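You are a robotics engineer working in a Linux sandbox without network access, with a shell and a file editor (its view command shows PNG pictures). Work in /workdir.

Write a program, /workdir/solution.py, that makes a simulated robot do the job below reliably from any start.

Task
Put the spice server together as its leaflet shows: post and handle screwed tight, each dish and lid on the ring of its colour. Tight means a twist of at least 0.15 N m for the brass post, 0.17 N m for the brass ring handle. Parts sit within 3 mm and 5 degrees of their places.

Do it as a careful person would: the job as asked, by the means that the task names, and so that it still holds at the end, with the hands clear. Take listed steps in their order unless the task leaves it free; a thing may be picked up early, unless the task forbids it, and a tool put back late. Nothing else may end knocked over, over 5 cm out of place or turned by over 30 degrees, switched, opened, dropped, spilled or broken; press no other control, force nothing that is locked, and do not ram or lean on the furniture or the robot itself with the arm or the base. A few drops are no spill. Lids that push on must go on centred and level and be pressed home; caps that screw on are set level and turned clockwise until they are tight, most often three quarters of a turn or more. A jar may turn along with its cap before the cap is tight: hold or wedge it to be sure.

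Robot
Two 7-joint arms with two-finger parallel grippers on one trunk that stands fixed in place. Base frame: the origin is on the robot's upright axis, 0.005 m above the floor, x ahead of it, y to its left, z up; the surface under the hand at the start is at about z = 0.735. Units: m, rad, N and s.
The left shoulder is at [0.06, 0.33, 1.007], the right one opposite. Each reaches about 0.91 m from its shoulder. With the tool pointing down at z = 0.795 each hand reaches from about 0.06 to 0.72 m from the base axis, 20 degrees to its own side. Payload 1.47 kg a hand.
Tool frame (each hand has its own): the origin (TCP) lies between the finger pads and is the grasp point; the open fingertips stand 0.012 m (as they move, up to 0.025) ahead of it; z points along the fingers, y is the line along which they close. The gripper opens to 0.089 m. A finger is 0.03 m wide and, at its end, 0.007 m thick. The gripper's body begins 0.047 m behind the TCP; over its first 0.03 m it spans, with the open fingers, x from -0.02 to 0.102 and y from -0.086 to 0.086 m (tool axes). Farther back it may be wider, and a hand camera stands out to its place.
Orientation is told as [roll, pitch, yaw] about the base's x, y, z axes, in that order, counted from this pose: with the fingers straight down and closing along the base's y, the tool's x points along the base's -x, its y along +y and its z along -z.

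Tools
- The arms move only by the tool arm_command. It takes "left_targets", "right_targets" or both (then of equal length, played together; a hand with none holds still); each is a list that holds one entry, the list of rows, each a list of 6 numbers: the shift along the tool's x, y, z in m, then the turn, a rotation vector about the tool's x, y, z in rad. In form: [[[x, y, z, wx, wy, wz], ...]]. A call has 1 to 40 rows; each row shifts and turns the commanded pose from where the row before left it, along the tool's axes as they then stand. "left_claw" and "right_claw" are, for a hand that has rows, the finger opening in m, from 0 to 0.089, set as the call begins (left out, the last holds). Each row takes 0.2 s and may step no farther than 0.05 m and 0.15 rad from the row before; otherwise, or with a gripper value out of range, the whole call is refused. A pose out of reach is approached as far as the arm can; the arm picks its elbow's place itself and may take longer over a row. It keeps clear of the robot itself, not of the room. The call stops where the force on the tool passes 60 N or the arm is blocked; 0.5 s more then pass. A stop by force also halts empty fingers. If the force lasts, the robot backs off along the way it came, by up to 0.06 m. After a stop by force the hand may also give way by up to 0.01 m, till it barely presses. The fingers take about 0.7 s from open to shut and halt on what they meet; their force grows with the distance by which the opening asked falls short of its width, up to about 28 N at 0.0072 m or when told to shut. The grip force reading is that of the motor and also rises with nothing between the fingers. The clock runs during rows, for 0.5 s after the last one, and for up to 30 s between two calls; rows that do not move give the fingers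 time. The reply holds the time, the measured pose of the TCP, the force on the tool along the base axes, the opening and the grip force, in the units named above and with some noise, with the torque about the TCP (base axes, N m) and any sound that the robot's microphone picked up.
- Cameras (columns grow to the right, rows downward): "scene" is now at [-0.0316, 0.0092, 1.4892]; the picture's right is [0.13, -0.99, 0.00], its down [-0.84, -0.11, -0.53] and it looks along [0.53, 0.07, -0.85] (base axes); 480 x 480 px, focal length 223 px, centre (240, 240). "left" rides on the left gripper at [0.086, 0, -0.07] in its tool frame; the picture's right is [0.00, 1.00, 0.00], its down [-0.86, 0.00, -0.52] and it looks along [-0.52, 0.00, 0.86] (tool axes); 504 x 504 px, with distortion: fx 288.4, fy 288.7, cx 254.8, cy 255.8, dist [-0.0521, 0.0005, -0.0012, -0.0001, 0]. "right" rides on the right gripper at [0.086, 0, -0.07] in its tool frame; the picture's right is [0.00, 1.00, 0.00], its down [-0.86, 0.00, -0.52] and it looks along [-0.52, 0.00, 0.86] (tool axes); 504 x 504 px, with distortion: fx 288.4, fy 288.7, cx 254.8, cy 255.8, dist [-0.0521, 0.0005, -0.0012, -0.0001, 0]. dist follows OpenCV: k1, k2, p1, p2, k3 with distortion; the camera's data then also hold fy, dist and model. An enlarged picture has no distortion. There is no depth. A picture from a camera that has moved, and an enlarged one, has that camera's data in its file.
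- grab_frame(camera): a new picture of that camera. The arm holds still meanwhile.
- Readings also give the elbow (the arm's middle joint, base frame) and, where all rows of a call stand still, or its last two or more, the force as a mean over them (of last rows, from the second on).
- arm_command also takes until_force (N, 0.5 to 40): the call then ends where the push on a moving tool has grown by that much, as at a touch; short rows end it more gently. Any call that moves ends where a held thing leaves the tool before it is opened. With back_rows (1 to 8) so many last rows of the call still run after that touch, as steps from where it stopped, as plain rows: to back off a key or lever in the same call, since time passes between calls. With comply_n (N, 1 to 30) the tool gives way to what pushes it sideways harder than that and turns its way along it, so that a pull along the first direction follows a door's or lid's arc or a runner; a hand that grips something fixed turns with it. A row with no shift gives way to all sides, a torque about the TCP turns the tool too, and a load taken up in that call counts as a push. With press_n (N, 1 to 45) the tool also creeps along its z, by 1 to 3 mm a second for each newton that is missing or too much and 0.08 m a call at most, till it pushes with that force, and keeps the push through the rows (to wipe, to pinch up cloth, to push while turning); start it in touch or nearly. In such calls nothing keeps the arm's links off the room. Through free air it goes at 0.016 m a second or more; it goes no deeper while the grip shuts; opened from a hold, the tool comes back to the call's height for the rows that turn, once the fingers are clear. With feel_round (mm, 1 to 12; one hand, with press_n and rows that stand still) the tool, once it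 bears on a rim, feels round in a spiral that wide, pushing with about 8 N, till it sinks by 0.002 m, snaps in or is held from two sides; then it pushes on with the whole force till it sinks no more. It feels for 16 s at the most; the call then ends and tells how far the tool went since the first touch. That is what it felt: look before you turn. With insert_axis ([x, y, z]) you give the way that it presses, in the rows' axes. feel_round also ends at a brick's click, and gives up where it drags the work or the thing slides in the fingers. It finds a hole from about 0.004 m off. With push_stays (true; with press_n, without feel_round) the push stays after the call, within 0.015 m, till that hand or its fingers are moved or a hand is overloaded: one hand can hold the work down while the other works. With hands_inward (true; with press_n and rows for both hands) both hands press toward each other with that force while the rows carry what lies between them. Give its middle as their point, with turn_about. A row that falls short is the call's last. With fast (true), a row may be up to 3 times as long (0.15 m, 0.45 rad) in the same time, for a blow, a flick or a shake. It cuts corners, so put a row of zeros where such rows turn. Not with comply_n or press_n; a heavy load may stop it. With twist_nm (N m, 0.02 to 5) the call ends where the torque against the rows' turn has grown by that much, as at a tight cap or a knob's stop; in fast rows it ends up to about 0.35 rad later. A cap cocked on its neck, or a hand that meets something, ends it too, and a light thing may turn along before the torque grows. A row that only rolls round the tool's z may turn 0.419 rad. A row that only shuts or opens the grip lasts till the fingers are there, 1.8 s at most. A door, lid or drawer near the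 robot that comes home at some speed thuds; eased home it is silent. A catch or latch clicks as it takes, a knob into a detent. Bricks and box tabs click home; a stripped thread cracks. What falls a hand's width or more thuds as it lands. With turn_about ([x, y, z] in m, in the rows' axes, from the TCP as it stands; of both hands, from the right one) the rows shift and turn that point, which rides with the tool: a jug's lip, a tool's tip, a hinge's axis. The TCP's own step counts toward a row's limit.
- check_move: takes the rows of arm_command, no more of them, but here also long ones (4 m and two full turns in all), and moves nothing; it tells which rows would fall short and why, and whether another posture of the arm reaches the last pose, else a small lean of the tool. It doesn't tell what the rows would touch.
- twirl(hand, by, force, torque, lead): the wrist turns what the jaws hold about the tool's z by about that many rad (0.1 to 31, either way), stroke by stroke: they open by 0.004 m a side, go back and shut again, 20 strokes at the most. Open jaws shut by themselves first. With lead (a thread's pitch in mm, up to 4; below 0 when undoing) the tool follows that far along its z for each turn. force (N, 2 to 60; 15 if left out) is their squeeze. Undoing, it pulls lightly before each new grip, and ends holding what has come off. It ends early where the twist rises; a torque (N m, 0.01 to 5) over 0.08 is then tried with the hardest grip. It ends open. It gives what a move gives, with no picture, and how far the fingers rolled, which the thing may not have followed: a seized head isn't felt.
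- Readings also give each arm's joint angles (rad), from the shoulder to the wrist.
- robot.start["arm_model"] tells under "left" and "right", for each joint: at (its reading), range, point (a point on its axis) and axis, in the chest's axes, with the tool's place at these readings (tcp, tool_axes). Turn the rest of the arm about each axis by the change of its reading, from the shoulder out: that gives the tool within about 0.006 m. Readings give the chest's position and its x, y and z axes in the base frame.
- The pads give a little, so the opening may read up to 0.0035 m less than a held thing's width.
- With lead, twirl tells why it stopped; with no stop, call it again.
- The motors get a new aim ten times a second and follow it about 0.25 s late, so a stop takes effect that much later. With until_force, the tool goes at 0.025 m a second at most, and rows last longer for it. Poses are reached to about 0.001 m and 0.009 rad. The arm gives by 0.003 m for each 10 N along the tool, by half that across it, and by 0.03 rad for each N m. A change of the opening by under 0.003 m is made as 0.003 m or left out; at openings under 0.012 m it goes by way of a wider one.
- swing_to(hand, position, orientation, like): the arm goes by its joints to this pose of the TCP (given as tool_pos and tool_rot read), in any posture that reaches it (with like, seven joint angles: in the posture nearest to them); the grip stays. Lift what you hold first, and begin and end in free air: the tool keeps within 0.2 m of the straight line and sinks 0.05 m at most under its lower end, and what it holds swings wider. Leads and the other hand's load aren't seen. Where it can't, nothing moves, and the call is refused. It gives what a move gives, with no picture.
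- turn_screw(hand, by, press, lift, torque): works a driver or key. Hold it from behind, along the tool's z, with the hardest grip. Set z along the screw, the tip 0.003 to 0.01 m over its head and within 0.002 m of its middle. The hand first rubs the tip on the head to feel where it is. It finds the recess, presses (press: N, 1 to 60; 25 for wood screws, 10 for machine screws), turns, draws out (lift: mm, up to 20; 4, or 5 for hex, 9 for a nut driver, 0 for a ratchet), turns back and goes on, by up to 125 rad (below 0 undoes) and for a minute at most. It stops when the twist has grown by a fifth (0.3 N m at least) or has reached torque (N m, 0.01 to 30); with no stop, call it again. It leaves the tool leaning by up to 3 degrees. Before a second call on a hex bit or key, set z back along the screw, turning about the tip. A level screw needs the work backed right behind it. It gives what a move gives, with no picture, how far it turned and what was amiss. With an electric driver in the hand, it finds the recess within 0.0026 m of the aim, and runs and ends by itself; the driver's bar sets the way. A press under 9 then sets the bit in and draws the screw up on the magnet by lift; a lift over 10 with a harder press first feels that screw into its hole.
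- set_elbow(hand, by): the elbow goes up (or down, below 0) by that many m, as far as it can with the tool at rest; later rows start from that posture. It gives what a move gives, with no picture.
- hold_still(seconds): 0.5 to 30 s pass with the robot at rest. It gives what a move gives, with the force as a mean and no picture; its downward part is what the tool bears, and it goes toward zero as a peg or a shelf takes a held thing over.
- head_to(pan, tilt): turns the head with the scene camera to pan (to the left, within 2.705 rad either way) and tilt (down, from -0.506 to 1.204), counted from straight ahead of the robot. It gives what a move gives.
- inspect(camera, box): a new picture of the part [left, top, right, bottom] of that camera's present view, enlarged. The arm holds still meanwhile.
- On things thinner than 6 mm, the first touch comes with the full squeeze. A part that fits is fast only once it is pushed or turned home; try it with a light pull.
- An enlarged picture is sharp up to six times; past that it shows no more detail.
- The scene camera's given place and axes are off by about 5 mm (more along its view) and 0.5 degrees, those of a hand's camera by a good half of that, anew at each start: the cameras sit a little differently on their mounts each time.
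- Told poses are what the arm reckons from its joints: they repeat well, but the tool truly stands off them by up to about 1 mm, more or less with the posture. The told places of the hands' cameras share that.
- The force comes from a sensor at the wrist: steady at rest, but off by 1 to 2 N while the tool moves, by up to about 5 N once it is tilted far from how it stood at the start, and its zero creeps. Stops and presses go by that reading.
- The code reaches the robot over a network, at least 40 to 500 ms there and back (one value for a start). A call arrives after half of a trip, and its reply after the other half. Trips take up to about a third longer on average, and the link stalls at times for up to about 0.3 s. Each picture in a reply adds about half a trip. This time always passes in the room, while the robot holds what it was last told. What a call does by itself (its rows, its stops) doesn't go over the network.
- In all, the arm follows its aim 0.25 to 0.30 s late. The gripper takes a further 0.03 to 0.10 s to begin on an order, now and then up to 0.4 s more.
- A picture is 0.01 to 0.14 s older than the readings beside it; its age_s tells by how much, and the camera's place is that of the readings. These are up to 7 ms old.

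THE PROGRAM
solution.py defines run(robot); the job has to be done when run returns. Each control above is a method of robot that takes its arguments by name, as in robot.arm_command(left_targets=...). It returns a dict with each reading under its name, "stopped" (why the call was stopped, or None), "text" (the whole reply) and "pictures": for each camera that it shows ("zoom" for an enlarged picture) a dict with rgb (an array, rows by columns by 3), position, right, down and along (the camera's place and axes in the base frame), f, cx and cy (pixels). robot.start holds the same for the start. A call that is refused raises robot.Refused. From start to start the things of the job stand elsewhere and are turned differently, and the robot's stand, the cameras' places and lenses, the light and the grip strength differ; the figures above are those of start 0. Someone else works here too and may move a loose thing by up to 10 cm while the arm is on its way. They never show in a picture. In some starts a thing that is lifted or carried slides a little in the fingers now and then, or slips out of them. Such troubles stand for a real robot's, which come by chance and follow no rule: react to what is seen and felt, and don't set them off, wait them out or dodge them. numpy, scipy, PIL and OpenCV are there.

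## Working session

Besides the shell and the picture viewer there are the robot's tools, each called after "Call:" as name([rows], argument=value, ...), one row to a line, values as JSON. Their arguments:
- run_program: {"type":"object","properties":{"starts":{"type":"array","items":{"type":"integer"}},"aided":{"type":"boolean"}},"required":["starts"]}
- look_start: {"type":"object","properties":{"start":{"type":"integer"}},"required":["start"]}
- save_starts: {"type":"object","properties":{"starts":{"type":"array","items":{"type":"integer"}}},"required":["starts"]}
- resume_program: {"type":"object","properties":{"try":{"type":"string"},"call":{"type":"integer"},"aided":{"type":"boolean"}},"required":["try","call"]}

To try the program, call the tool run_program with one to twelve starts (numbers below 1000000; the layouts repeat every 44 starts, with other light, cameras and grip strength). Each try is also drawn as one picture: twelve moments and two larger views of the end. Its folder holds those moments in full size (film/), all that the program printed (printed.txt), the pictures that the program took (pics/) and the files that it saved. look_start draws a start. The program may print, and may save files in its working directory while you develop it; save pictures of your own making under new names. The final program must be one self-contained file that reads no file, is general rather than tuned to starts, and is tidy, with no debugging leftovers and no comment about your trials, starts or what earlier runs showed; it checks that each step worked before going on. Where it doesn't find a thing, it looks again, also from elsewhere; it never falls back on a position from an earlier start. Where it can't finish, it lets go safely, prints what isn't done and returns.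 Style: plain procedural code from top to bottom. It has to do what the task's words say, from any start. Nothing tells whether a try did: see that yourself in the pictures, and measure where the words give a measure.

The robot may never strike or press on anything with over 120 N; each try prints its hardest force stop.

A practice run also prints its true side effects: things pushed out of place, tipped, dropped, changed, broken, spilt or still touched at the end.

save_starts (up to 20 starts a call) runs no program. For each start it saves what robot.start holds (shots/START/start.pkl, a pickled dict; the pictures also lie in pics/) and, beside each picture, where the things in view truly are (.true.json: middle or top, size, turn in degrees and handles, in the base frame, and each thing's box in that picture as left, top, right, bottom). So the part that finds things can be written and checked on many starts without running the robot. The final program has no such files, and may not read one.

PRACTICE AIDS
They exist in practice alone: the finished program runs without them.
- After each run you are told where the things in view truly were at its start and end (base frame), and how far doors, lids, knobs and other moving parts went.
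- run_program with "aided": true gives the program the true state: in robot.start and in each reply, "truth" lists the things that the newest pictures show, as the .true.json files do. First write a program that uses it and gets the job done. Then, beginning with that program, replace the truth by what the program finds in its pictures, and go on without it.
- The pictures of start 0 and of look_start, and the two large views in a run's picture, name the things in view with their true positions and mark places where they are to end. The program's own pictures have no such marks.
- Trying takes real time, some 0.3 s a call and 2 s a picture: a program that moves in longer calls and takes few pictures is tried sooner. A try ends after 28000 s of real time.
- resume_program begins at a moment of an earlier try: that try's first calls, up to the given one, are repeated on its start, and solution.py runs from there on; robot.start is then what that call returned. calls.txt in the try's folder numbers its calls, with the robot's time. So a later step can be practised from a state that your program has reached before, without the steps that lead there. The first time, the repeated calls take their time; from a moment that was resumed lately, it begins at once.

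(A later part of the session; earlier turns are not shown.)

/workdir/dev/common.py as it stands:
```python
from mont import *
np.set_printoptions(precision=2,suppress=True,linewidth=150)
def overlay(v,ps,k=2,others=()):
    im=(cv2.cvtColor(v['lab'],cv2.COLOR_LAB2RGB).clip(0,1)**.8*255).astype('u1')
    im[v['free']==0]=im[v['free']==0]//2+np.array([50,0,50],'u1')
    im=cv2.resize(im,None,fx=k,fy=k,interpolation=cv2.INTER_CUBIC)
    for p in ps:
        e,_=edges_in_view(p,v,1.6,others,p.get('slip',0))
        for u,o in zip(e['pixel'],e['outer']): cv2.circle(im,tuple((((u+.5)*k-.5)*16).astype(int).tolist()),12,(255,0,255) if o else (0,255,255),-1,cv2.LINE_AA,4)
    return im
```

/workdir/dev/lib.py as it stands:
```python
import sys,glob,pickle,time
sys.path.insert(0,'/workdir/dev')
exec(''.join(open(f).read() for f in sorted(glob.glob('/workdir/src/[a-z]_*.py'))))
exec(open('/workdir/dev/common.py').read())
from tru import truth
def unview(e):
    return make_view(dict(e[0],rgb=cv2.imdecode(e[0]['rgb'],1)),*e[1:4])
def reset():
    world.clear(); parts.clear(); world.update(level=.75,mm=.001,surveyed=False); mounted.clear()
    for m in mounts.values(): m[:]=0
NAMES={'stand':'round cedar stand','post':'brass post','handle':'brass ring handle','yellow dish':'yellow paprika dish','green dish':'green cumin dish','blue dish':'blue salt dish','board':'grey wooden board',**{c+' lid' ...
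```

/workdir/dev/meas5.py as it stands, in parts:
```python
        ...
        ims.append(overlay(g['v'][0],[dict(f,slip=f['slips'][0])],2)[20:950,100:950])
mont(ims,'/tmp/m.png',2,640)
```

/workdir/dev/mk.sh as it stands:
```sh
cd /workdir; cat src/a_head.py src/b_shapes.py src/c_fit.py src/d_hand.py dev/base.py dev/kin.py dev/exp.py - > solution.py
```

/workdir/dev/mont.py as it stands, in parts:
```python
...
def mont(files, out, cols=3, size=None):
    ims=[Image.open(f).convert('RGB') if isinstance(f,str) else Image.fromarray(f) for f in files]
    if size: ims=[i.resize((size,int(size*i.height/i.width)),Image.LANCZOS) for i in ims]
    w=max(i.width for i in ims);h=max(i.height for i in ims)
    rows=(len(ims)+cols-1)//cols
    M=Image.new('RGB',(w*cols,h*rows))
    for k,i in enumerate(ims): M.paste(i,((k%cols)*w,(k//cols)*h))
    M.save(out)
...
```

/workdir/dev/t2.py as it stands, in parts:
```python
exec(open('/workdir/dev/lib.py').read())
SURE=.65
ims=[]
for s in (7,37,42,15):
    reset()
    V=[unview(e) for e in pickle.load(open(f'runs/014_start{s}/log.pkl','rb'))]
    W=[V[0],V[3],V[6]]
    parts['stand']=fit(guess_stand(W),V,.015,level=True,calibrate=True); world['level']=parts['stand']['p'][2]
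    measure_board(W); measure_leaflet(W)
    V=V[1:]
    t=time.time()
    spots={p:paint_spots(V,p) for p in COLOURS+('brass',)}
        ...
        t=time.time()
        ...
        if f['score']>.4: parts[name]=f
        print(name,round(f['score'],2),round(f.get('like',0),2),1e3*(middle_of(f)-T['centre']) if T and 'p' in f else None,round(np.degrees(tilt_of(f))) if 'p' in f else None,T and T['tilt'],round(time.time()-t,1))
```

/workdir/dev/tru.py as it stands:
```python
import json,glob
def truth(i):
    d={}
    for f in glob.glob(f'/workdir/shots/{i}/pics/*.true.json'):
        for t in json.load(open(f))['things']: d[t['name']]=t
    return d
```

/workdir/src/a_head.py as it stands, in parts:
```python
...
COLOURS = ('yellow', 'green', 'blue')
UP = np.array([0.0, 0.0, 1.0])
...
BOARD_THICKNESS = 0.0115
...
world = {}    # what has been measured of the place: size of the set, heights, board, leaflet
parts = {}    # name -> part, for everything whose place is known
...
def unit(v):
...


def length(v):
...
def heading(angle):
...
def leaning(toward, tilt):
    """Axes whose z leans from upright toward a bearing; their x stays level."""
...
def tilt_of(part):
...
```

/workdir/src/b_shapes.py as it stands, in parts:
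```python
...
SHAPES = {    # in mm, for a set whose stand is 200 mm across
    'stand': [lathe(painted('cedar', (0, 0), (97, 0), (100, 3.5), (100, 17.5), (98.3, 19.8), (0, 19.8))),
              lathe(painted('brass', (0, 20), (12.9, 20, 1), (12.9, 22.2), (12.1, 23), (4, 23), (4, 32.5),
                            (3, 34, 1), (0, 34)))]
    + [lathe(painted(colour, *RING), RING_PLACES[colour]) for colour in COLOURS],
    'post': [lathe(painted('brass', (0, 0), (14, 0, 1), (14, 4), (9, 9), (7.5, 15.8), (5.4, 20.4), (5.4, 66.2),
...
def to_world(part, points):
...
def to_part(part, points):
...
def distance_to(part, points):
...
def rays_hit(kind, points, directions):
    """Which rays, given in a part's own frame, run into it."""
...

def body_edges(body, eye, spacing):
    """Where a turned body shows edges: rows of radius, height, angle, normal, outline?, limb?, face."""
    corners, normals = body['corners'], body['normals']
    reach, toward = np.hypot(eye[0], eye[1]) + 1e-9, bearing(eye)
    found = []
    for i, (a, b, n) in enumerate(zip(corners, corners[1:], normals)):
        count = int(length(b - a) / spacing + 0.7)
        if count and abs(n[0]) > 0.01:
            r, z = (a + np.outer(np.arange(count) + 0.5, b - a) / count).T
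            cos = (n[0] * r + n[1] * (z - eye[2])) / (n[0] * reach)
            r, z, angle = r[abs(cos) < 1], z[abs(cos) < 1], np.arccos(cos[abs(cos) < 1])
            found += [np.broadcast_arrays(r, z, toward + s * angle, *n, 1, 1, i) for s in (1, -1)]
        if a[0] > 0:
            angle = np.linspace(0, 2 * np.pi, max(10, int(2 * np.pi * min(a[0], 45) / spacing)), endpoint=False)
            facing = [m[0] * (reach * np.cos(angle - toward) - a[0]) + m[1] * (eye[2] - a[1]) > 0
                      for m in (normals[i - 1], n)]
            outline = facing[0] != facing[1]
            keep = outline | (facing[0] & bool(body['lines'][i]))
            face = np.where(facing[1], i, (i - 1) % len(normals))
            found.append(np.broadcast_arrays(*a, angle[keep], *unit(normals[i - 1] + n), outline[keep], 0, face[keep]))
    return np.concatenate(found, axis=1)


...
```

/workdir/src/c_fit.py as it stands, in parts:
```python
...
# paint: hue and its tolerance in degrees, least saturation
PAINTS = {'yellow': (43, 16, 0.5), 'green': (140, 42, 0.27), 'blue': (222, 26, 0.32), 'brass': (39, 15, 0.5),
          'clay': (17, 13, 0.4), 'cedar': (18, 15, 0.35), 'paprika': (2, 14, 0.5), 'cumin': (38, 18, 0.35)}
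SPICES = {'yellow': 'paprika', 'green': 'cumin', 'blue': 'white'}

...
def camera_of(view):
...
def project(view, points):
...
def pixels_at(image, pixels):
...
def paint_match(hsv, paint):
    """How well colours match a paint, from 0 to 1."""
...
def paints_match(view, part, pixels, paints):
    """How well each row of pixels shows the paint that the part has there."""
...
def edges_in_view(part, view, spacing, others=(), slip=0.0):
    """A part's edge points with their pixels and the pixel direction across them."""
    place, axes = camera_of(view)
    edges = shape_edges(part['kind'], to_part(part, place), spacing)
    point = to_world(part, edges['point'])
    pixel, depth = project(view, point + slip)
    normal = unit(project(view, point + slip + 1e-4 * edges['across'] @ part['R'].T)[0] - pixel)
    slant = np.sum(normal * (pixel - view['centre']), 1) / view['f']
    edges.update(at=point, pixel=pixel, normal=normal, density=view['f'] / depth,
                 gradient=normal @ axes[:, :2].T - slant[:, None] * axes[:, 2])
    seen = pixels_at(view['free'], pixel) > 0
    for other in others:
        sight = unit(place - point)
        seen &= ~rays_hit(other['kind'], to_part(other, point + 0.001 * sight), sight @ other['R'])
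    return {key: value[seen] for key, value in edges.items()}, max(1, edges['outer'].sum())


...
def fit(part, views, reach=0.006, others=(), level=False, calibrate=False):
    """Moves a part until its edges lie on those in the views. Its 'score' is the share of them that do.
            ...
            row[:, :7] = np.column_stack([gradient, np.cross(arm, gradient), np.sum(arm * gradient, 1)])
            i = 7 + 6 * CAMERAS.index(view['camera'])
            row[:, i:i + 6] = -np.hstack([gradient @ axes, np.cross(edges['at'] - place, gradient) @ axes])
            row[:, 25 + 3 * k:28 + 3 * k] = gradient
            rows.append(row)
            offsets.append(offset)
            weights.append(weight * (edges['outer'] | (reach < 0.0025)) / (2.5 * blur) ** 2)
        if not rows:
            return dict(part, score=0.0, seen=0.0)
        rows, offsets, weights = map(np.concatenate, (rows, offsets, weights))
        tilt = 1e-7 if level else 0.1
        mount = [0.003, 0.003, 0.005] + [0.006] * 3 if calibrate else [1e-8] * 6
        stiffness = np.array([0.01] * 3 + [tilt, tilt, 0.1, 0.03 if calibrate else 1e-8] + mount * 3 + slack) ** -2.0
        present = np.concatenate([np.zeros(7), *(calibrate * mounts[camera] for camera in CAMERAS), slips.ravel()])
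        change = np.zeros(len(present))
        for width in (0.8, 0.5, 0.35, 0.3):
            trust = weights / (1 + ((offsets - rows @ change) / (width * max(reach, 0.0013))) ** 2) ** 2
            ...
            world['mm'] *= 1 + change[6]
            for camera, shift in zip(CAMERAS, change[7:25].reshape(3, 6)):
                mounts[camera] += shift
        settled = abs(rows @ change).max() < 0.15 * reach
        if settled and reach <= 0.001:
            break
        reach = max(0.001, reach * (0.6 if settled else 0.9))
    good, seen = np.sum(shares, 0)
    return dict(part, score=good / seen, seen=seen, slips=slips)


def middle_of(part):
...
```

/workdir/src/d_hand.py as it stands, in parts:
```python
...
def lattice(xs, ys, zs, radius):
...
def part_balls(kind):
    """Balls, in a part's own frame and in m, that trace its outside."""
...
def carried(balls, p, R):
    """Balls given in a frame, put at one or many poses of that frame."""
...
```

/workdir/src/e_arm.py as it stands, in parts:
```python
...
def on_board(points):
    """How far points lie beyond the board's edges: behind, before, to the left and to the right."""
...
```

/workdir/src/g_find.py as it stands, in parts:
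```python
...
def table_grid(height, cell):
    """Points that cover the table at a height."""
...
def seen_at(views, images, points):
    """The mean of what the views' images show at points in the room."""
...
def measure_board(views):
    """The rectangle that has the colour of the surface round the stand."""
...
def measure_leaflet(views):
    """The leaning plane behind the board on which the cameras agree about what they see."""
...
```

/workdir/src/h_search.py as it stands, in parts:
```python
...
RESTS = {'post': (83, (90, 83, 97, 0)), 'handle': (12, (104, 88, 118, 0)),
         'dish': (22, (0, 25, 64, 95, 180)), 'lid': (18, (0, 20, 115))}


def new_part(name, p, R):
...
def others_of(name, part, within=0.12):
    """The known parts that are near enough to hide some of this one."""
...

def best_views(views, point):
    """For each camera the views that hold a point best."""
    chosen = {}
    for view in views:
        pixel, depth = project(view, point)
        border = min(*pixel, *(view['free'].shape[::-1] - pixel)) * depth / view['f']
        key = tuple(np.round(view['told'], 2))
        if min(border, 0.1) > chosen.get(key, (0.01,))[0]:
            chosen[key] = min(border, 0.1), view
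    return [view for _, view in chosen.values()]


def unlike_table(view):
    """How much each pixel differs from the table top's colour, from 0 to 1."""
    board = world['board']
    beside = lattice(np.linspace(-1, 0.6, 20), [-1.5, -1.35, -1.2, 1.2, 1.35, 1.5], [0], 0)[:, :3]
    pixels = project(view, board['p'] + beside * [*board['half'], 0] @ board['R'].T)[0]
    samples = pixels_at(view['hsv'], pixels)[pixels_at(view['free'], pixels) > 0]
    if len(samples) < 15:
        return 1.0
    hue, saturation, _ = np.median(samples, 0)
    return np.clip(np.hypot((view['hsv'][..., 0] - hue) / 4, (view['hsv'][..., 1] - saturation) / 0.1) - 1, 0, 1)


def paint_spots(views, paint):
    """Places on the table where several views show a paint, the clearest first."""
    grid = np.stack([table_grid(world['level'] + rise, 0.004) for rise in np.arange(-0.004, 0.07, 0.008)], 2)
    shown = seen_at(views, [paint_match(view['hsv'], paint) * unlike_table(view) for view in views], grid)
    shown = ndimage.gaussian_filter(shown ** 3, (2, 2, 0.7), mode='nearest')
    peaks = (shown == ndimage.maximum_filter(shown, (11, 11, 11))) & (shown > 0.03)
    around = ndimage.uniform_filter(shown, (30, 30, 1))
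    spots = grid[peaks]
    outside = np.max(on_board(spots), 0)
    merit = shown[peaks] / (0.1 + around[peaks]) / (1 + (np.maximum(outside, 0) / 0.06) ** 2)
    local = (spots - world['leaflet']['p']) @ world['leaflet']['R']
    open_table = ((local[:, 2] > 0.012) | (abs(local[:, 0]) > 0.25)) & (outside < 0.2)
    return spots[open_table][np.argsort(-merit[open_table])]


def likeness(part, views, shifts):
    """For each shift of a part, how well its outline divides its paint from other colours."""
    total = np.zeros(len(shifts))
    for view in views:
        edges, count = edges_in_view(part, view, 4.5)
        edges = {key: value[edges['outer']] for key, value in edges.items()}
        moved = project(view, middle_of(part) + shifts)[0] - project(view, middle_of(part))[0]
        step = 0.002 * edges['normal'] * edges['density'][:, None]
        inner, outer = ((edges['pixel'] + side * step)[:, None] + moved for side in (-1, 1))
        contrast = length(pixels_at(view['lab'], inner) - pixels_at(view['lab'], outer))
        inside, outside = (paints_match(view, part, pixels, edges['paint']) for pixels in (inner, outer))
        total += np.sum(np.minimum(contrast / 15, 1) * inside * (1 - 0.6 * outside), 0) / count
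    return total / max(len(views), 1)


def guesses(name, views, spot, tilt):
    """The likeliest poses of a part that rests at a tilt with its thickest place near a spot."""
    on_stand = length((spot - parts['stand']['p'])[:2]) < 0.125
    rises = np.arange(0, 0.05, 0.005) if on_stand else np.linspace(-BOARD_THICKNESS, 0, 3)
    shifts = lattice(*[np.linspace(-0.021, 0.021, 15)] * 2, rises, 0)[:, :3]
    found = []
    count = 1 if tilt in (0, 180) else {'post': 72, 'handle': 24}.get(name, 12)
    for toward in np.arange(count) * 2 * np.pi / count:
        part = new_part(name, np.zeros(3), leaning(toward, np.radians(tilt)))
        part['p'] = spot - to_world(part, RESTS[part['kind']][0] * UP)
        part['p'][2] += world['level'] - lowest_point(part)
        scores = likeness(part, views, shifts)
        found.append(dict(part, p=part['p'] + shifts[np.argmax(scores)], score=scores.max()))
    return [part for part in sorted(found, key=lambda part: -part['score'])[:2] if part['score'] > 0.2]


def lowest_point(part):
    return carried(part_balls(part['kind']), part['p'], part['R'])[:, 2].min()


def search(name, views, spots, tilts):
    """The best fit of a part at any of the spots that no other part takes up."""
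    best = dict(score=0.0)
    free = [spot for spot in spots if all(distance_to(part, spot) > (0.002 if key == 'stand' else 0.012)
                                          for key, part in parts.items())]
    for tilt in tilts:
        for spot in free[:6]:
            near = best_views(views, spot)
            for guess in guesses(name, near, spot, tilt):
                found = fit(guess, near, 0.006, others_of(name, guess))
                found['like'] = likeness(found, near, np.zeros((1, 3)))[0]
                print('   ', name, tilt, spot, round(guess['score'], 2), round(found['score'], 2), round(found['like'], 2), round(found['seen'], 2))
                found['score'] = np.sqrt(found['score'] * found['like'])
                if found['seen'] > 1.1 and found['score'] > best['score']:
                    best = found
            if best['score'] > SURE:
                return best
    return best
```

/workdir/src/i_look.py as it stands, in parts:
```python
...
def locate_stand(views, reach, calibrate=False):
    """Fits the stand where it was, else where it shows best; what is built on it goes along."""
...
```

```bash
cd /workdir && python3 - <<'E'
p='src/c_fit.py'; s=open(p).read()
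s=s.replace("""    seen = pixels_at(view['free'], pixel) > 0
    for other in others:
        sight = unit(place - point)
        seen &= ~rays_hit(other['kind'], to_part(other, point + 0.001 * sight), sight @ other['R'])
    return {key: value[seen] for key, value in edges.items()}, max(1, edges['outer'].sum())
""","""    seen = in_sight(view, point, others)
    return {key: value[seen] for key, value in edges.items()}, max(1, edges['outer'].sum())


def in_sight(view, points, others):
    \"\"\"Which points are in the picture, and hidden neither by the fingers nor by one of these parts.\"\"\"
    seen = pixels_at(view['free'], project(view, points)[0]) > 0
    sight = unit(camera_of(view)[0] - points)
    for other in others:
        seen &= ~rays_hit(other['kind'], to_part(other, points + 0.001 * sight), sight @ other['R'])
    return seen


def coat(part, views, others):
    \"\"\"The share of a part's visible surface that shows its paints.\"\"\"
    point, area, paint = shape_surface(part['kind'])
    point, area = to_world(part, point), area @ part['R'].T
    matching, total = 0.0, 1e-9
    for view in views:
        shown = np.maximum(0, np.sum(area * unit(camera_of(view)[0] - point), 1)) * in_sight(view, point, [part, *others])
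        matching += shown @ paints_match(view, part, project(view, point)[0], paint)
        total += shown.sum()
    return matching / total
""")
s=s.replace("return dict(part, score=0.0, seen=0.0)","return dict(part, score=0.0, coat=0.0, seen=0.0)")
s=s.replace("return dict(part, score=good / seen, seen=seen, slips=slips)","return dict(part, score=good / seen, coat=coat(part, views, others), seen=seen, slips=slips)")
open(p,'w').write(s)
p='src/b_shapes.py'; s=open(p).read()
s=s.replace("def body_edges(","""def shape_surface(kind):
    \"\"\"Patches of a part's surface: their middles, their normals scaled by area, and their paints.\"\"\"
    patches = []
    radial = np.array([heading(a) for a in np.arange(23) * 2 * np.pi / 23])
    for body in SHAPES[kind]:
        for a, b, n, paint in zip(body['corners'], body['corners'][1:], body['normals'], body['paints']):
            count = int(length(b - a) / 5) + 1
            for r, z in a + np.outer(np.arange(count) + 0.5, b - a) / count:
                patches.append((body['origin'] + (r * radial + z * UP) @ body['axes'].T,
                                (n[0] * radial + n[1] * UP) @ body['axes'].T * r * length(b - a) / count,
                                [paint] * len(radial)))
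    return map(np.concatenate, zip(*patches))


def body_edges(""")
open(p,'w').write(s)
E
cat >> dev/lib.py <<'E'
def true_fit(name,t,vs):
    fs=[]
    for tw in ([0] if t['tilt']<3 else np.arange(24)*np.pi/12 if name=='post' else np.arange(8)*np.pi/4):
        p=new_part(name,np.zeros(3),leaning(tw,np.radians(t['tilt']))); p['p']=t['centre']-middle_of(p); fs.append((likeness(p,vs,lattice(*[[-.003,0,.003]]*3,0)[:,:3]).max(),tw,p))
    return max((fit(p,vs,.006) for _,_,p in sorted(fs)[-3:]),key=lambda f:f['score'])
ALL=[c+' '+k for k in('lid','dish') for c in COLOURS]+['post','handle']
E
cat > dev/t4.py <<'E'
exec(open('/workdir/dev/lib.py').read())
import matplotlib; matplotlib.use('Agg'); import matplotlib.pyplot as plt
fig,ax=plt.subplots(2,1,figsize=(13,8))
C=dict(yellow='y',green='g',blue='b',brass='orange',clay='brown',paprika='r',cumin='olive',white='gray',cedar='k')
for s in (7,37,42,15):
    reset()
    V=[unview(e) for e in pickle.load(open(f'runs/014_start{s}/log.pkl','rb'))]
    locate_stand(V,.015,True); V=V[1:]
    for n in ALL:
        t=truth(s).get(NAMES[n])
        if t: parts[n]=true_fit(n,t,best_views(V,np.array(t['centre'])))
    print(s,{n:(round(float(p['score']),2),round(float(p['coat']),2)) for n,p in parts.items()})
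    for v in V:
        rgb=cv2.cvtColor(v['hsv'],cv2.COLOR_HSV2RGB)
        smp=parts['stand']['p']+0.125*np.array([heading(a) for a in np.linspace(1.6,4.7,60)])
        g=np.median(pixels_at(rgb,project(v,smp)[0]),0); wb=cv2.cvtColor(rgb/g*g.mean(),cv2.COLOR_RGB2HSV)
        for n,p in parts.items():
            pt,ar,pa=shape_surface(p['kind']); pt=to_world(p,pt); ar=ar@p['R'].T
            ok=(np.sum(unit(ar)*unit(camera_of(v)[0]-pt),1)>.4)&in_sight(v,pt,parts.values())
            for q in np.unique(pa):
                own={'glaze':p.get('colour'),'spice':SPICES.get(p.get('colour'))}.get(q,q)
                if q=='band' or (ok&(pa==q)).sum()<5: continue
                for a,im in zip(ax,(v['hsv'],wb)):
                    h=pixels_at(im,project(v,pt[ok&(pa==q)])[0])[::3]; a.plot((h[:,0]+30)%360-30,h[:,1],'.',ms=2,color=C[own])
for a in ax: a.set_xlim(-30,270); a.grid()
plt.tight_layout(); plt.savefig('/tmp/m.png',dpi=90)
E
python3 dev/t4.py
```

```text
Traceback (most recent call last):
  File "/workdir/dev/t4.py", line 2, in <module>
    import matplotlib; matplotlib.use('Agg'); import matplotlib.pyplot as plt
    ^^^^^^^^^^^^^^^^^
ModuleNotFoundError: No module named 'matplotlib'
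```

View /tmp/m.png

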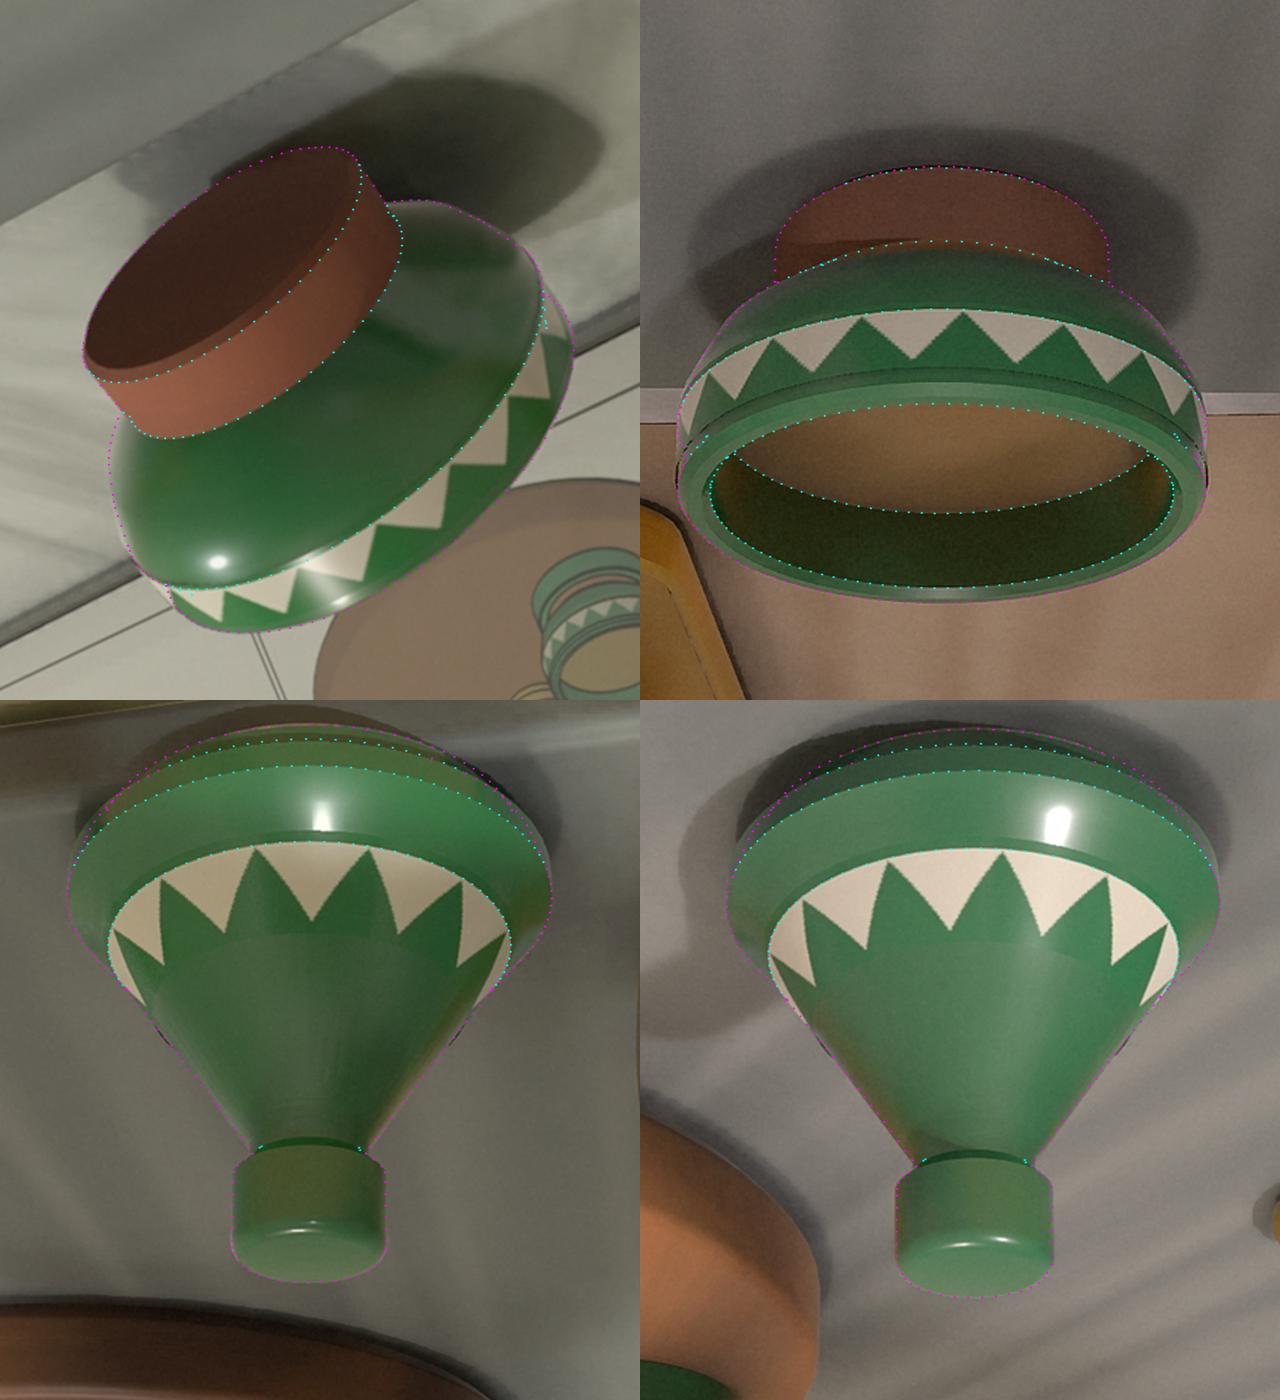

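```bash
cd /workdir && python3 - <<'E'
s=open('dev/t4.py').read()
s=s.replace("import matplotlib; matplotlib.use('Agg'); import matplotlib.pyplot as plt\nfig,ax=plt.subplots(2,1,figsize=(13,8))\n","ax=[{},{}]\n")
s=s.replace("a.plot((h[:,0]+30)%360-30,h[:,1],'.',ms=2,color=C[own])","h[:,0]=(h[:,0]+30)%360-30; a.setdefault(own,[]).append(h)")
s=s[:s.index("for a in ax: a.set")]+"""for k in ax[0]:
    print(k,*[np.percentile(np.vstack(a[k])[:,c]*(1,100)[c],[2,10,50,90,98]).round() for a in ax for c in (0,1)])
"""
open('dev/t4.py','w').write(s)
E
python3 dev/t4.py
```

```text
7 {'stand': (0.79, 0.88), 'yellow lid': (0.85, 0.87), 'green lid': (0.63, 0.79), 'blue lid': (0.58, 0.72), 'yellow dish': (0.77, 0.82), 'green dish': (0.8, 0.77), 'blue dish': (0.68, 0.75), 'post': (0.91, 0.88), 'handle': (0.75, 0.95)}
37 {'stand': (0.78, 0.88), 'yellow lid': (0.79, 0.9), 'green lid': (0.63, 0.85), 'blue lid': (0.76, 0.78), 'yellow dish': (0.7, 0.82), 'green dish': (0.69, 0.77), 'blue dish': (0.7, 0.73), 'post': (0.86, 0.87), 'handle': (0.87, 0.88)}
42 {'stand': (0.78, 0.88), 'yellow lid': (0.93, 0.91), 'green lid': (0.69, 0.75), 'blue lid': (0.63, 0.64), 'yellow dish': (0.8, 0.85), 'green dish': (0.65, 0.69), 'blue dish': (0.5, 0.59), 'post': (0.87, 0.95), 'handle': (0.84, 0.92)}
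15 {'stand': (0.8, 0.87), 'yellow lid': (0.79, 0.86), 'green lid': (0.84, 0.8), 'blue lid': (0.66, 0.75), 'yellow dish': (0.61, 0.64), 'green dish': (0.79, 0.74), 'blue dish': (0.69, 0.77), 'post': (0.89, 0.93), 'handle': (0.6, 0.72)}
blue [ 15. 214. 219. 234. 268.] [ 9. 24. 53. 75. 86.] [ 27. 218. 223. 231. 259.] [11. 29. 57. 76. 88.]
brass [26. 32. 38. 45. 50.] [36. 56. 75. 86. 93.] [26. 32. 37. 42. 46.] [32. 52. 73. 85. 93.]
cedar [ 12.  14.  21.  35. 217.] [43. 51. 60. 68. 88.] [ 11.  14.  18.  35. 219.] [39. 48. 57. 67. 86.]
green [ 56.  95. 127. 134. 136.] [27. 35. 48. 68. 84.] [ 59. 101. 133. 140. 142.] [24. 33. 49. 66. 83.]
yellow [28. 35. 40. 45. 46.] [50. 66. 82. 94. 99.] [29. 35. 40. 44. 46.] [45. 63. 81. 94. 99.]
paprika [ 2.  3.  8. 21. 47.] [11. 67. 74. 79. 84.] [-1. -0.  8. 23. 52.] [ 7. 64. 71. 78. 83.]
clay [ 8. 16. 20. 31. 58.] [18. 38. 55. 66. 77.] [ 2. 13. 18. 30. 46.] [11. 31. 51. 63. 73.]
white [-10.  11.  41. 187. 256.] [ 2.  4.  9. 20. 22.] [-26. -15. 215. 308. 326.] [ 1.  1.  3. 10. 26.]
cumin [29. 31. 40. 48. 68.] [44. 53. 60. 63. 67.] [32. 33. 35. 43. 66.] [39. 48. 58. 62. 66.]
```

```bash
cd /workdir && python3 - <<'E'
p='src/c_fit.py'; s=open(p).read()
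a=s.index("PAINTS = "); b=s.index("SPICES =")
s=s[:a]+"""PAINTS = {'yellow': (40, 15, 0.5), 'green': (126, 48, 0.24), 'blue': (222, 32, 0.23), 'brass': (38, 15, 0.46),
          'clay': (18, 16, 0.35), 'cedar': (18, 15, 0.35), 'paprika': (3, 16, 0.5), 'cumin': (38, 18, 0.35)}
"""+s[b:]
open(p,'w').write(s)
p='src/h_search.py'; s=open(p).read()
s=s.replace("round(found['like'], 2), round","round(found['like'], 2), round(found['coat'], 2), round").replace("np.sqrt(found['score'] * found['like'])","np.sqrt(found['score'] * found['like']) * found['coat']")
open(p,'w').write(s)
E
sed -i "s/round(f.get('like',0),2)/round(f.get('like',0),2),round(f.get('coat',0),2)/; s/SURE=.65/SURE=.5/" dev/t2.py
python3 dev/t2.py > /tmp/o.txt; grep -v '^   ' /tmp/o.txt; grep -c '^   ' /tmp/o.txt; grep '^   ' /tmp/o.txt | awk '{m=sqrt($(NF-3)*$(NF-2))*$(NF-1); if(m>0.25&&m<0.5)print m,$0}' | sort -rn | head -24
```

```text
7 spots {'yellow': 29, 'green': 7, 'blue': 8, 'brass': 29} 0.9409353733062744
yellow lid 0.71 0.78 0.87 [-1.33 -1.63  0.07] 0 0 0.6
green lid 0.6 0.71 0.88 [-1.49 -1.09 -0.44] 0 0 0.2
blue lid 0.5 0.61 0.79 [-2.16 -1.09 -0.65] 1 0 9.2
yellow dish 0.57 0.59 0.86 [-1.44 -0.84  0.09] 0 0 1.3
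green dish 0.65 0.7 0.87 [-1.27 -1.99 -1.54] 63 64 2.9
blue dish 0.5 0.52 0.82 [-1.71 -2.05  0.47] 1 0 9.9
post 0.84 0.9 0.92 [-0.71 -0.91 -0.76] 91 91 9.8
handle 0.78 0.84 0.97 [-1.54 -1.33 -0.88] 112 114 1.4
37 spots {'yellow': 34, 'green': 11, 'blue': 8, 'brass': 34} 0.9469854831695557
yellow lid 0.63 0.62 0.9 [1.65 0.85 1.84] 20 19 0.3
green lid 0.71 0.9 0.92 [2.21 1.3  1.7 ] 1 0 0.2
blue lid 0.6 0.71 0.83 [2.88 1.35 1.37] 19 19 0.2
yellow dish 0.54 0.54 0.85 [0.31 1.47 3.96] 0 0 1.0
green dish 0.61 0.7 0.85 [1.38 2.26 3.66] 0 0 0.2
blue dish 0.55 0.62 0.83 [2.9  3.62 3.04] 1 0 0.1
post 0.75 0.84 0.88 [0.71 2.62 2.01] 91 91 6.9
handle 0.79 0.93 0.9 [1.6  0.98 1.24] 104 104 1.4
42 spots {'yellow': 30, 'green': 9, 'blue': 4, 'brass': 34} 0.9938523769378662
yellow lid 0.35 0.39 0.82 [185.25 206.46  24.76] 19 0 12.5
green lid 0.59 0.67 0.83 [-3.71 -1.07  3.48] 0 0 0.3
blue lid 0.45 0.52 0.75 [-3.98 -0.34  2.83] 0 0 11.3
yellow dish 0.25 0.32 0.63 [  95.87 -221.05    0.33] 19 0 24.9
green dish 0.56 0.65 0.82 [-4.93 -2.41  4.23] 0 0 1.0
blue dish 0.35 0.51 0.6 [-3.17 -3.04  3.58] 8 0 14.3
post 0.71 0.62 0.97 [-2.96 -0.9   1.63] 99 99 6.1
handle 0.85 0.97 0.95 [-3.84 -2.15  2.88] 105 104 1.5
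15 spots {'yellow': 12, 'green': 16, 'blue': 5, 'brass': 11} 1.0058600902557373
yellow lid 0.69 0.81 0.86 [-1.16 -0.97  1.54] 1 0 0.3
green lid 0.71 0.81 0.84 [-0.46 -0.01  1.15] 0 0 0.3
blue lid 0.57 0.66 0.83 [-1.2  -1.27  1.36] 1 0 0.2
yellow dish 0.22 0.29 0.71 [-37.71  27.8   25.99] 64 0 24.9
green dish 0.61 0.7 0.82 [-0.17 -1.98  1.54] 29 30 1.1
blue dish 0.64 0.74 0.88 [-0.33 -1.26  2.51] 1 0 0.3
post 0.86 0.9 0.95 [-0.64 -0.07 -0.38] 84 84 3.0
handle 0.53 0.71 0.79 [-0.73 -1.13  0.37] 102 104 3.9
207
0.498247     blue dish 25 [0.5  0.31 0.79] 0.43 0.71 0.52 0.82 3.0
0.498247     blue dish 25 [0.5  0.31 0.79] 0.39 0.71 0.52 0.82 3.0
0.497449     blue lid 20 [ 0.71 -0.15  0.78] 0.45 0.65 0.61 0.79 3.0
0.493608     blue lid 0 [ 0.71 -0.15  0.78] 0.57 0.64 0.61 0.79 3.0
0.493433     blue dish 25 [0.53 0.35 0.79] 0.43 0.71 0.51 0.82 3.0
0.489946     blue dish 25 [0.53 0.35 0.79] 0.41 0.7 0.51 0.82 3.0
0.489545     blue lid 20 [ 0.71 -0.15  0.78] 0.5 0.64 0.6 0.79 3.0
0.485119     blue dish 0 [0.53 0.35 0.79] 0.6 0.7 0.5 0.82 3.0
0.485119     blue dish 0 [0.5  0.31 0.79] 0.5 0.7 0.5 0.82 3.0
0.480064     blue dish 95 [0.29 0.06 0.76] 0.31 0.62 0.48 0.88 0.71
0.452493     blue lid 20 [ 0.56 -0.12  0.75] 0.37 0.7 0.52 0.75 3.0
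0.442146     blue lid 20 [ 0.56 -0.12  0.75] 0.36 0.7 0.51 0.74 3.0
0.440525     blue lid 0 [ 0.56 -0.12  0.75] 0.46 0.69 0.5 0.75 3.0
0.430754     handle 104 [0.5  0.18 0.78] 0.47 0.42 0.46 0.98 2.98
0.411536     handle 104 [0.5  0.18 0.78] 0.45 0.4 0.45 0.97 2.81
0.37892     post 90 [ 0.51 -0.15  0.77] 0.55 0.46 0.57 0.74 3.0
0.367024     yellow dish 0 [0.51 0.1  0.77] 0.29 0.71 0.32 0.77 0.43
0.359881     post 90 [ 0.51 -0.15  0.77] 0.47 0.42 0.47 0.81 3.0
0.353338     blue dish 25 [0.42 0.41 0.76] 0.31 0.68 0.51 0.6 3.0
0.347316     yellow lid 20 [0.51 0.1  0.77] 0.42 0.46 0.39 0.82 1.66
0.337417     green dish 64 [0.72 0.29 0.76] 0.33 0.46 0.44 0.75 3.0
0.336404     blue dish 0 [0.42 0.41 0.76] 0.36 0.64 0.46 0.62 3.0
0.31404     yellow dish 95 [0.19 0.28 0.8 ] 0.28 0.35 0.39 0.85 1.0
0.286135     green dish 0 [0.72 0.29 0.76] 0.28 0.49 0.48 0.59 3.0
```

```bash
cd /workdir && cat > dev/t5.py <<'E'
exec(open('/workdir/dev/lib.py').read())
ims=[]
for s in (42,15):
    reset()
    V=[unview(e) for e in pickle.load(open(f'runs/014_start{s}/log.pkl','rb'))]
    W=[V[0],V[3],V[6]]
    locate_stand(V,.015,True); measure_board(W); measure_leaflet(W); V=V[1:]
    print((paint_spots(V,'yellow')*100).round().astype(int)[:18].tolist(),[truth(s)[NAMES[n]]['centre'] for n in ('yellow lid','yellow dish')])
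    ims+=[np.dstack([(255*paint_match(v['hsv'],'yellow')*k).astype('u1') for k in (1,unlike_table(v),unlike_table(v))]) for v in V]
mont(ims,'/tmp/m.png',6,200)
E
python3 dev/t5.py
```

```text
[[30, 2, 76], [51, 10, 77], [54, 36, 77], [21, 30, 74], [28, 32, 76], [19, 28, 80], [47, 15, 77], [33, -12, 75], [41, 34, 74], [31, -4, 81], [56, 46, 81], [28, 23, 81], [42, 41, 74], [18, 36, 75], [51, 28, 81], [25, 21, 81], [62, 48, 74], [16, 34, 81]] [[0.335, -0.117, 0.758], [0.418, 0.323, 0.759]]
[[61, -5, 77], [37, 26, 76], [50, 18, 78], [30, 24, 76], [50, -12, 75], [53, 13, 77], [49, 12, 82], [57, 48, 82], [56, 32, 82], [75, 48, 82], [63, 56, 75], [68, 61, 75]] [[0.607, -0.05, 0.778], [0.617, 0.447, 0.754]]
```

View /tmp/m.png

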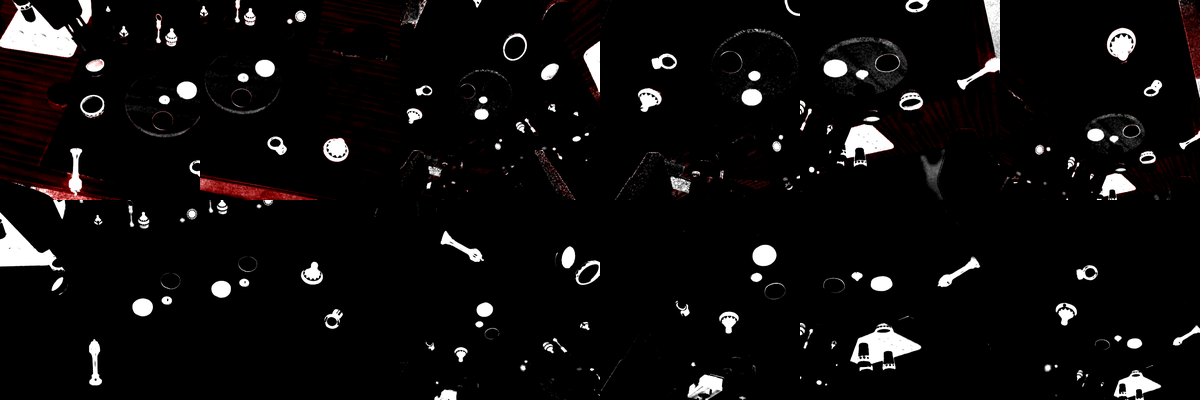

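```bash
cd /workdir && python3 - <<'E'
p='src/h_search.py'; s=open(p).read()
a=s.index("def best_views"); b=s.index("def unlike_table")
s=s[:a]+'''def by_eye(views):
    """The views, grouped by where they were taken from."""
    groups = {}
    for view in views:
        groups.setdefault(next((key for key in groups if length(view['told'] - key) < 0.01), tuple(view['told'])),
                          []).append(view)
    return list(groups.values())


def border(view, point):
    """How far a point lies inside a view, in m."""
    pixel, depth = project(view, point)
    return min(*pixel, *(view['free'].shape[::-1] - pixel)) * depth / view['f']


def best_views(views, point):
    """From each eye, the view that holds a point best."""
    best = [max(group, key=lambda view: border(view, point)) for group in by_eye(views)]
    return [view for view in best if border(view, point) > 0.01]


'''+s[b:]
a=s.index("def paint_spots"); b=s.index("def likeness")
s=s[:a]+'''def paint_spots(views, paint):
    """Places on the table where several views show a paint, the clearest first."""
    grid = np.stack([table_grid(world['level'] + rise, 0.004) for rise in np.arange(-0.004, 0.07, 0.008)], 2)
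    shown = 0.3 + np.mean([seen_at(group, [paint_match(view['hsv'], paint) * unlike_table(view) - 0.3 for view in group],
                                   grid) for group in by_eye(views)], 0)
    shown = ndimage.gaussian_filter(shown ** 3, (2, 2, 0.7), mode='nearest')
    peaks = (shown == ndimage.maximum_filter(shown, (11, 11, 11))) & (shown > 0.05)
    spots = grid[peaks]
    outside = np.max(on_board(spots), 0)
    merit = (shown / (0.1 + ndimage.uniform_filter(shown, (30, 30, 1))))[peaks] / (1 + (np.maximum(outside, 0) / 0.1) ** 2)
    merit *= np.where(distance_to(parts['stand'], spots) < 0.008, 0.3, 1)
    local = (spots - world['leaflet']['p']) @ world['leaflet']['R']
    open_table = ((local[:, 2] > 0.012) | (abs(local[:, 0]) > 0.25)) & (outside < 0.2)
    return list(spots[open_table][np.argsort(-merit[open_table])])


'''+s[b:]
a=s.index("def lowest_point")
s=s[:a]+'''def outside_of(part):
    return carried(part_balls(part['kind']), part['p'], part['R'])[:, :3]


def could_rest(part):
    """Whether a part lies on something, without being sunk into it."""
    points = outside_of(part)
    height = points[:, 2].min() - world['level']
    gap = min(distance_to(other, points).min() for other in parts.values())
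    return height > -BOARD_THICKNESS - 0.006 and gap > -0.004 and (height < 0.006 or gap < 0.006)


def sureness(part, views):
    """How much a fitted part looks like itself, from 0 to 1."""
    return np.sqrt(part['score'] * likeness(part, views, np.zeros((1, 3)))[0]) * part['coat'] * min(1, part['seen'] / 1.5)


def search(name, views, spots):
    """The best fit of a part at any of the spots that no other loose part takes up."""
    best = dict(sure=0.0)
    free = [spot for spot in spots if all(distance_to(parts[key], spot) > 0.01 for key in parts if key != 'stand')]
    for tilt in RESTS[name.split()[-1]][1]:
        for spot in free[:10]:
            near = best_views(views, spot)
            for guess in guesses(name, near, spot, tilt):
                found = fit(guess, near, 0.006, others_of(name, guess))
                found['sure'] = sureness(found, near) * could_rest(found)
                best = max(best, found, key=lambda part: part['sure'])
            if best['sure'] > SURE:
                return best
    return best


def find_parts(names, views):
    """Fits each of these parts where it was, and searches the table for those that are not there."""
    before = {name: parts.pop(name) for name in names if name in parts}
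    for name, part in before.items():
        near = best_views(views, middle_of(part))
        found = fit(part, near, 0.005, [other for other in before.values() if other is not part] + others_of(name, part))
        found['sure'] = sureness(found, near)
        if found['sure'] > 0.8 * SURE and length(found['p'] - part['p']) < 0.004:
            parts[name] = found
    spots = {}
    for name in sorted(set(names) - set(parts), key=lambda name: (' ' not in name, name)):
        paints = ['paprika', 'yellow'] if name == 'yellow dish' else name.split()[:-1] or ['brass']
        spots.update({paint: paint_spots(views, paint) for paint in paints if paint not in spots})
        found = search(name, views, spots[paints[0]][:3 * len(paints) - 3] + spots[paints[-1]])
        if found['sure'] > 0.6 * SURE:
            parts[name] = found


'''
s=s.replace("world['level'] - lowest_point(part)","world['level'] - outside_of(part)[:, 2].min()").replace("'post': 72","'post': 48").replace("part['score'] > 0.2]","part['score'] > 0.25]")
s=s.replace("'lid': (18, (0, 20, 115))}\n","'lid': (18, (0, 20, 115))}\nSURE = 0.48    # a part that looks this much like itself needs no further search\n")
open(p,'w').write(s)
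E
cat > dev/t2.py <<'E'
exec(open('/workdir/dev/lib.py').read())
for s in (7,37,42,15):
    reset()
    V=[unview(e) for e in pickle.load(open(f'runs/014_start{s}/log.pkl','rb'))]
    W=[V[0],V[3],V[6]]
    locate_stand(V,.015,True); measure_board(W); measure_leaflet(W); V=V[1:]
    t=time.time(); find_parts(ALL,V); out=[]
    for name in ALL:
        T=truth(s).get(NAMES[name]); f=parts.get(name)
        out.append(f"{name} {f['sure']:.2f} {1e3*length(middle_of(f)-T['centre']):.0f}mm {np.degrees(tilt_of(f))-T['tilt']:.0f}" if f else name+' MISSING')
    print(s,round(time.time()-t),'s',' | '.join(out))
E
python3 dev/t2.py
```

```text
7 15 s yellow lid 0.71 2mm 0 | green lid 0.60 2mm 0 | blue lid 0.51 3mm 0 | yellow dish 0.57 2mm 0 | green dish 0.65 3mm -1 | blue dish 0.49 3mm 1 | post 0.84 1mm -0 | handle 0.78 2mm -2
37 6 s yellow lid 0.63 3mm 1 | green lid 0.71 3mm 0 | blue lid 0.62 3mm 0 | yellow dish 0.54 4mm 0 | green dish 0.61 5mm 0 | blue dish 0.56 6mm 1 | post 0.75 3mm -0 | handle 0.79 2mm 0
42 23 s yellow lid 0.78 5mm 0 | green lid 0.60 5mm 0 | blue lid 0.45 5mm 0 | yellow dish 0.70 6mm 0 | green dish 0.55 7mm 0 | blue dish 0.35 6mm 8 | post 0.72 3mm -0 | handle 0.85 5mm 1
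15 37 s yellow lid 0.70 2mm 0 | green lid 0.71 1mm 0 | blue lid 0.57 2mm 1 | yellow dish 0.35 4mm 0 | green dish 0.61 3mm -1 | blue dish 0.64 3mm 1 | post 0.85 1mm -0 | handle 0.59 2mm -1
```

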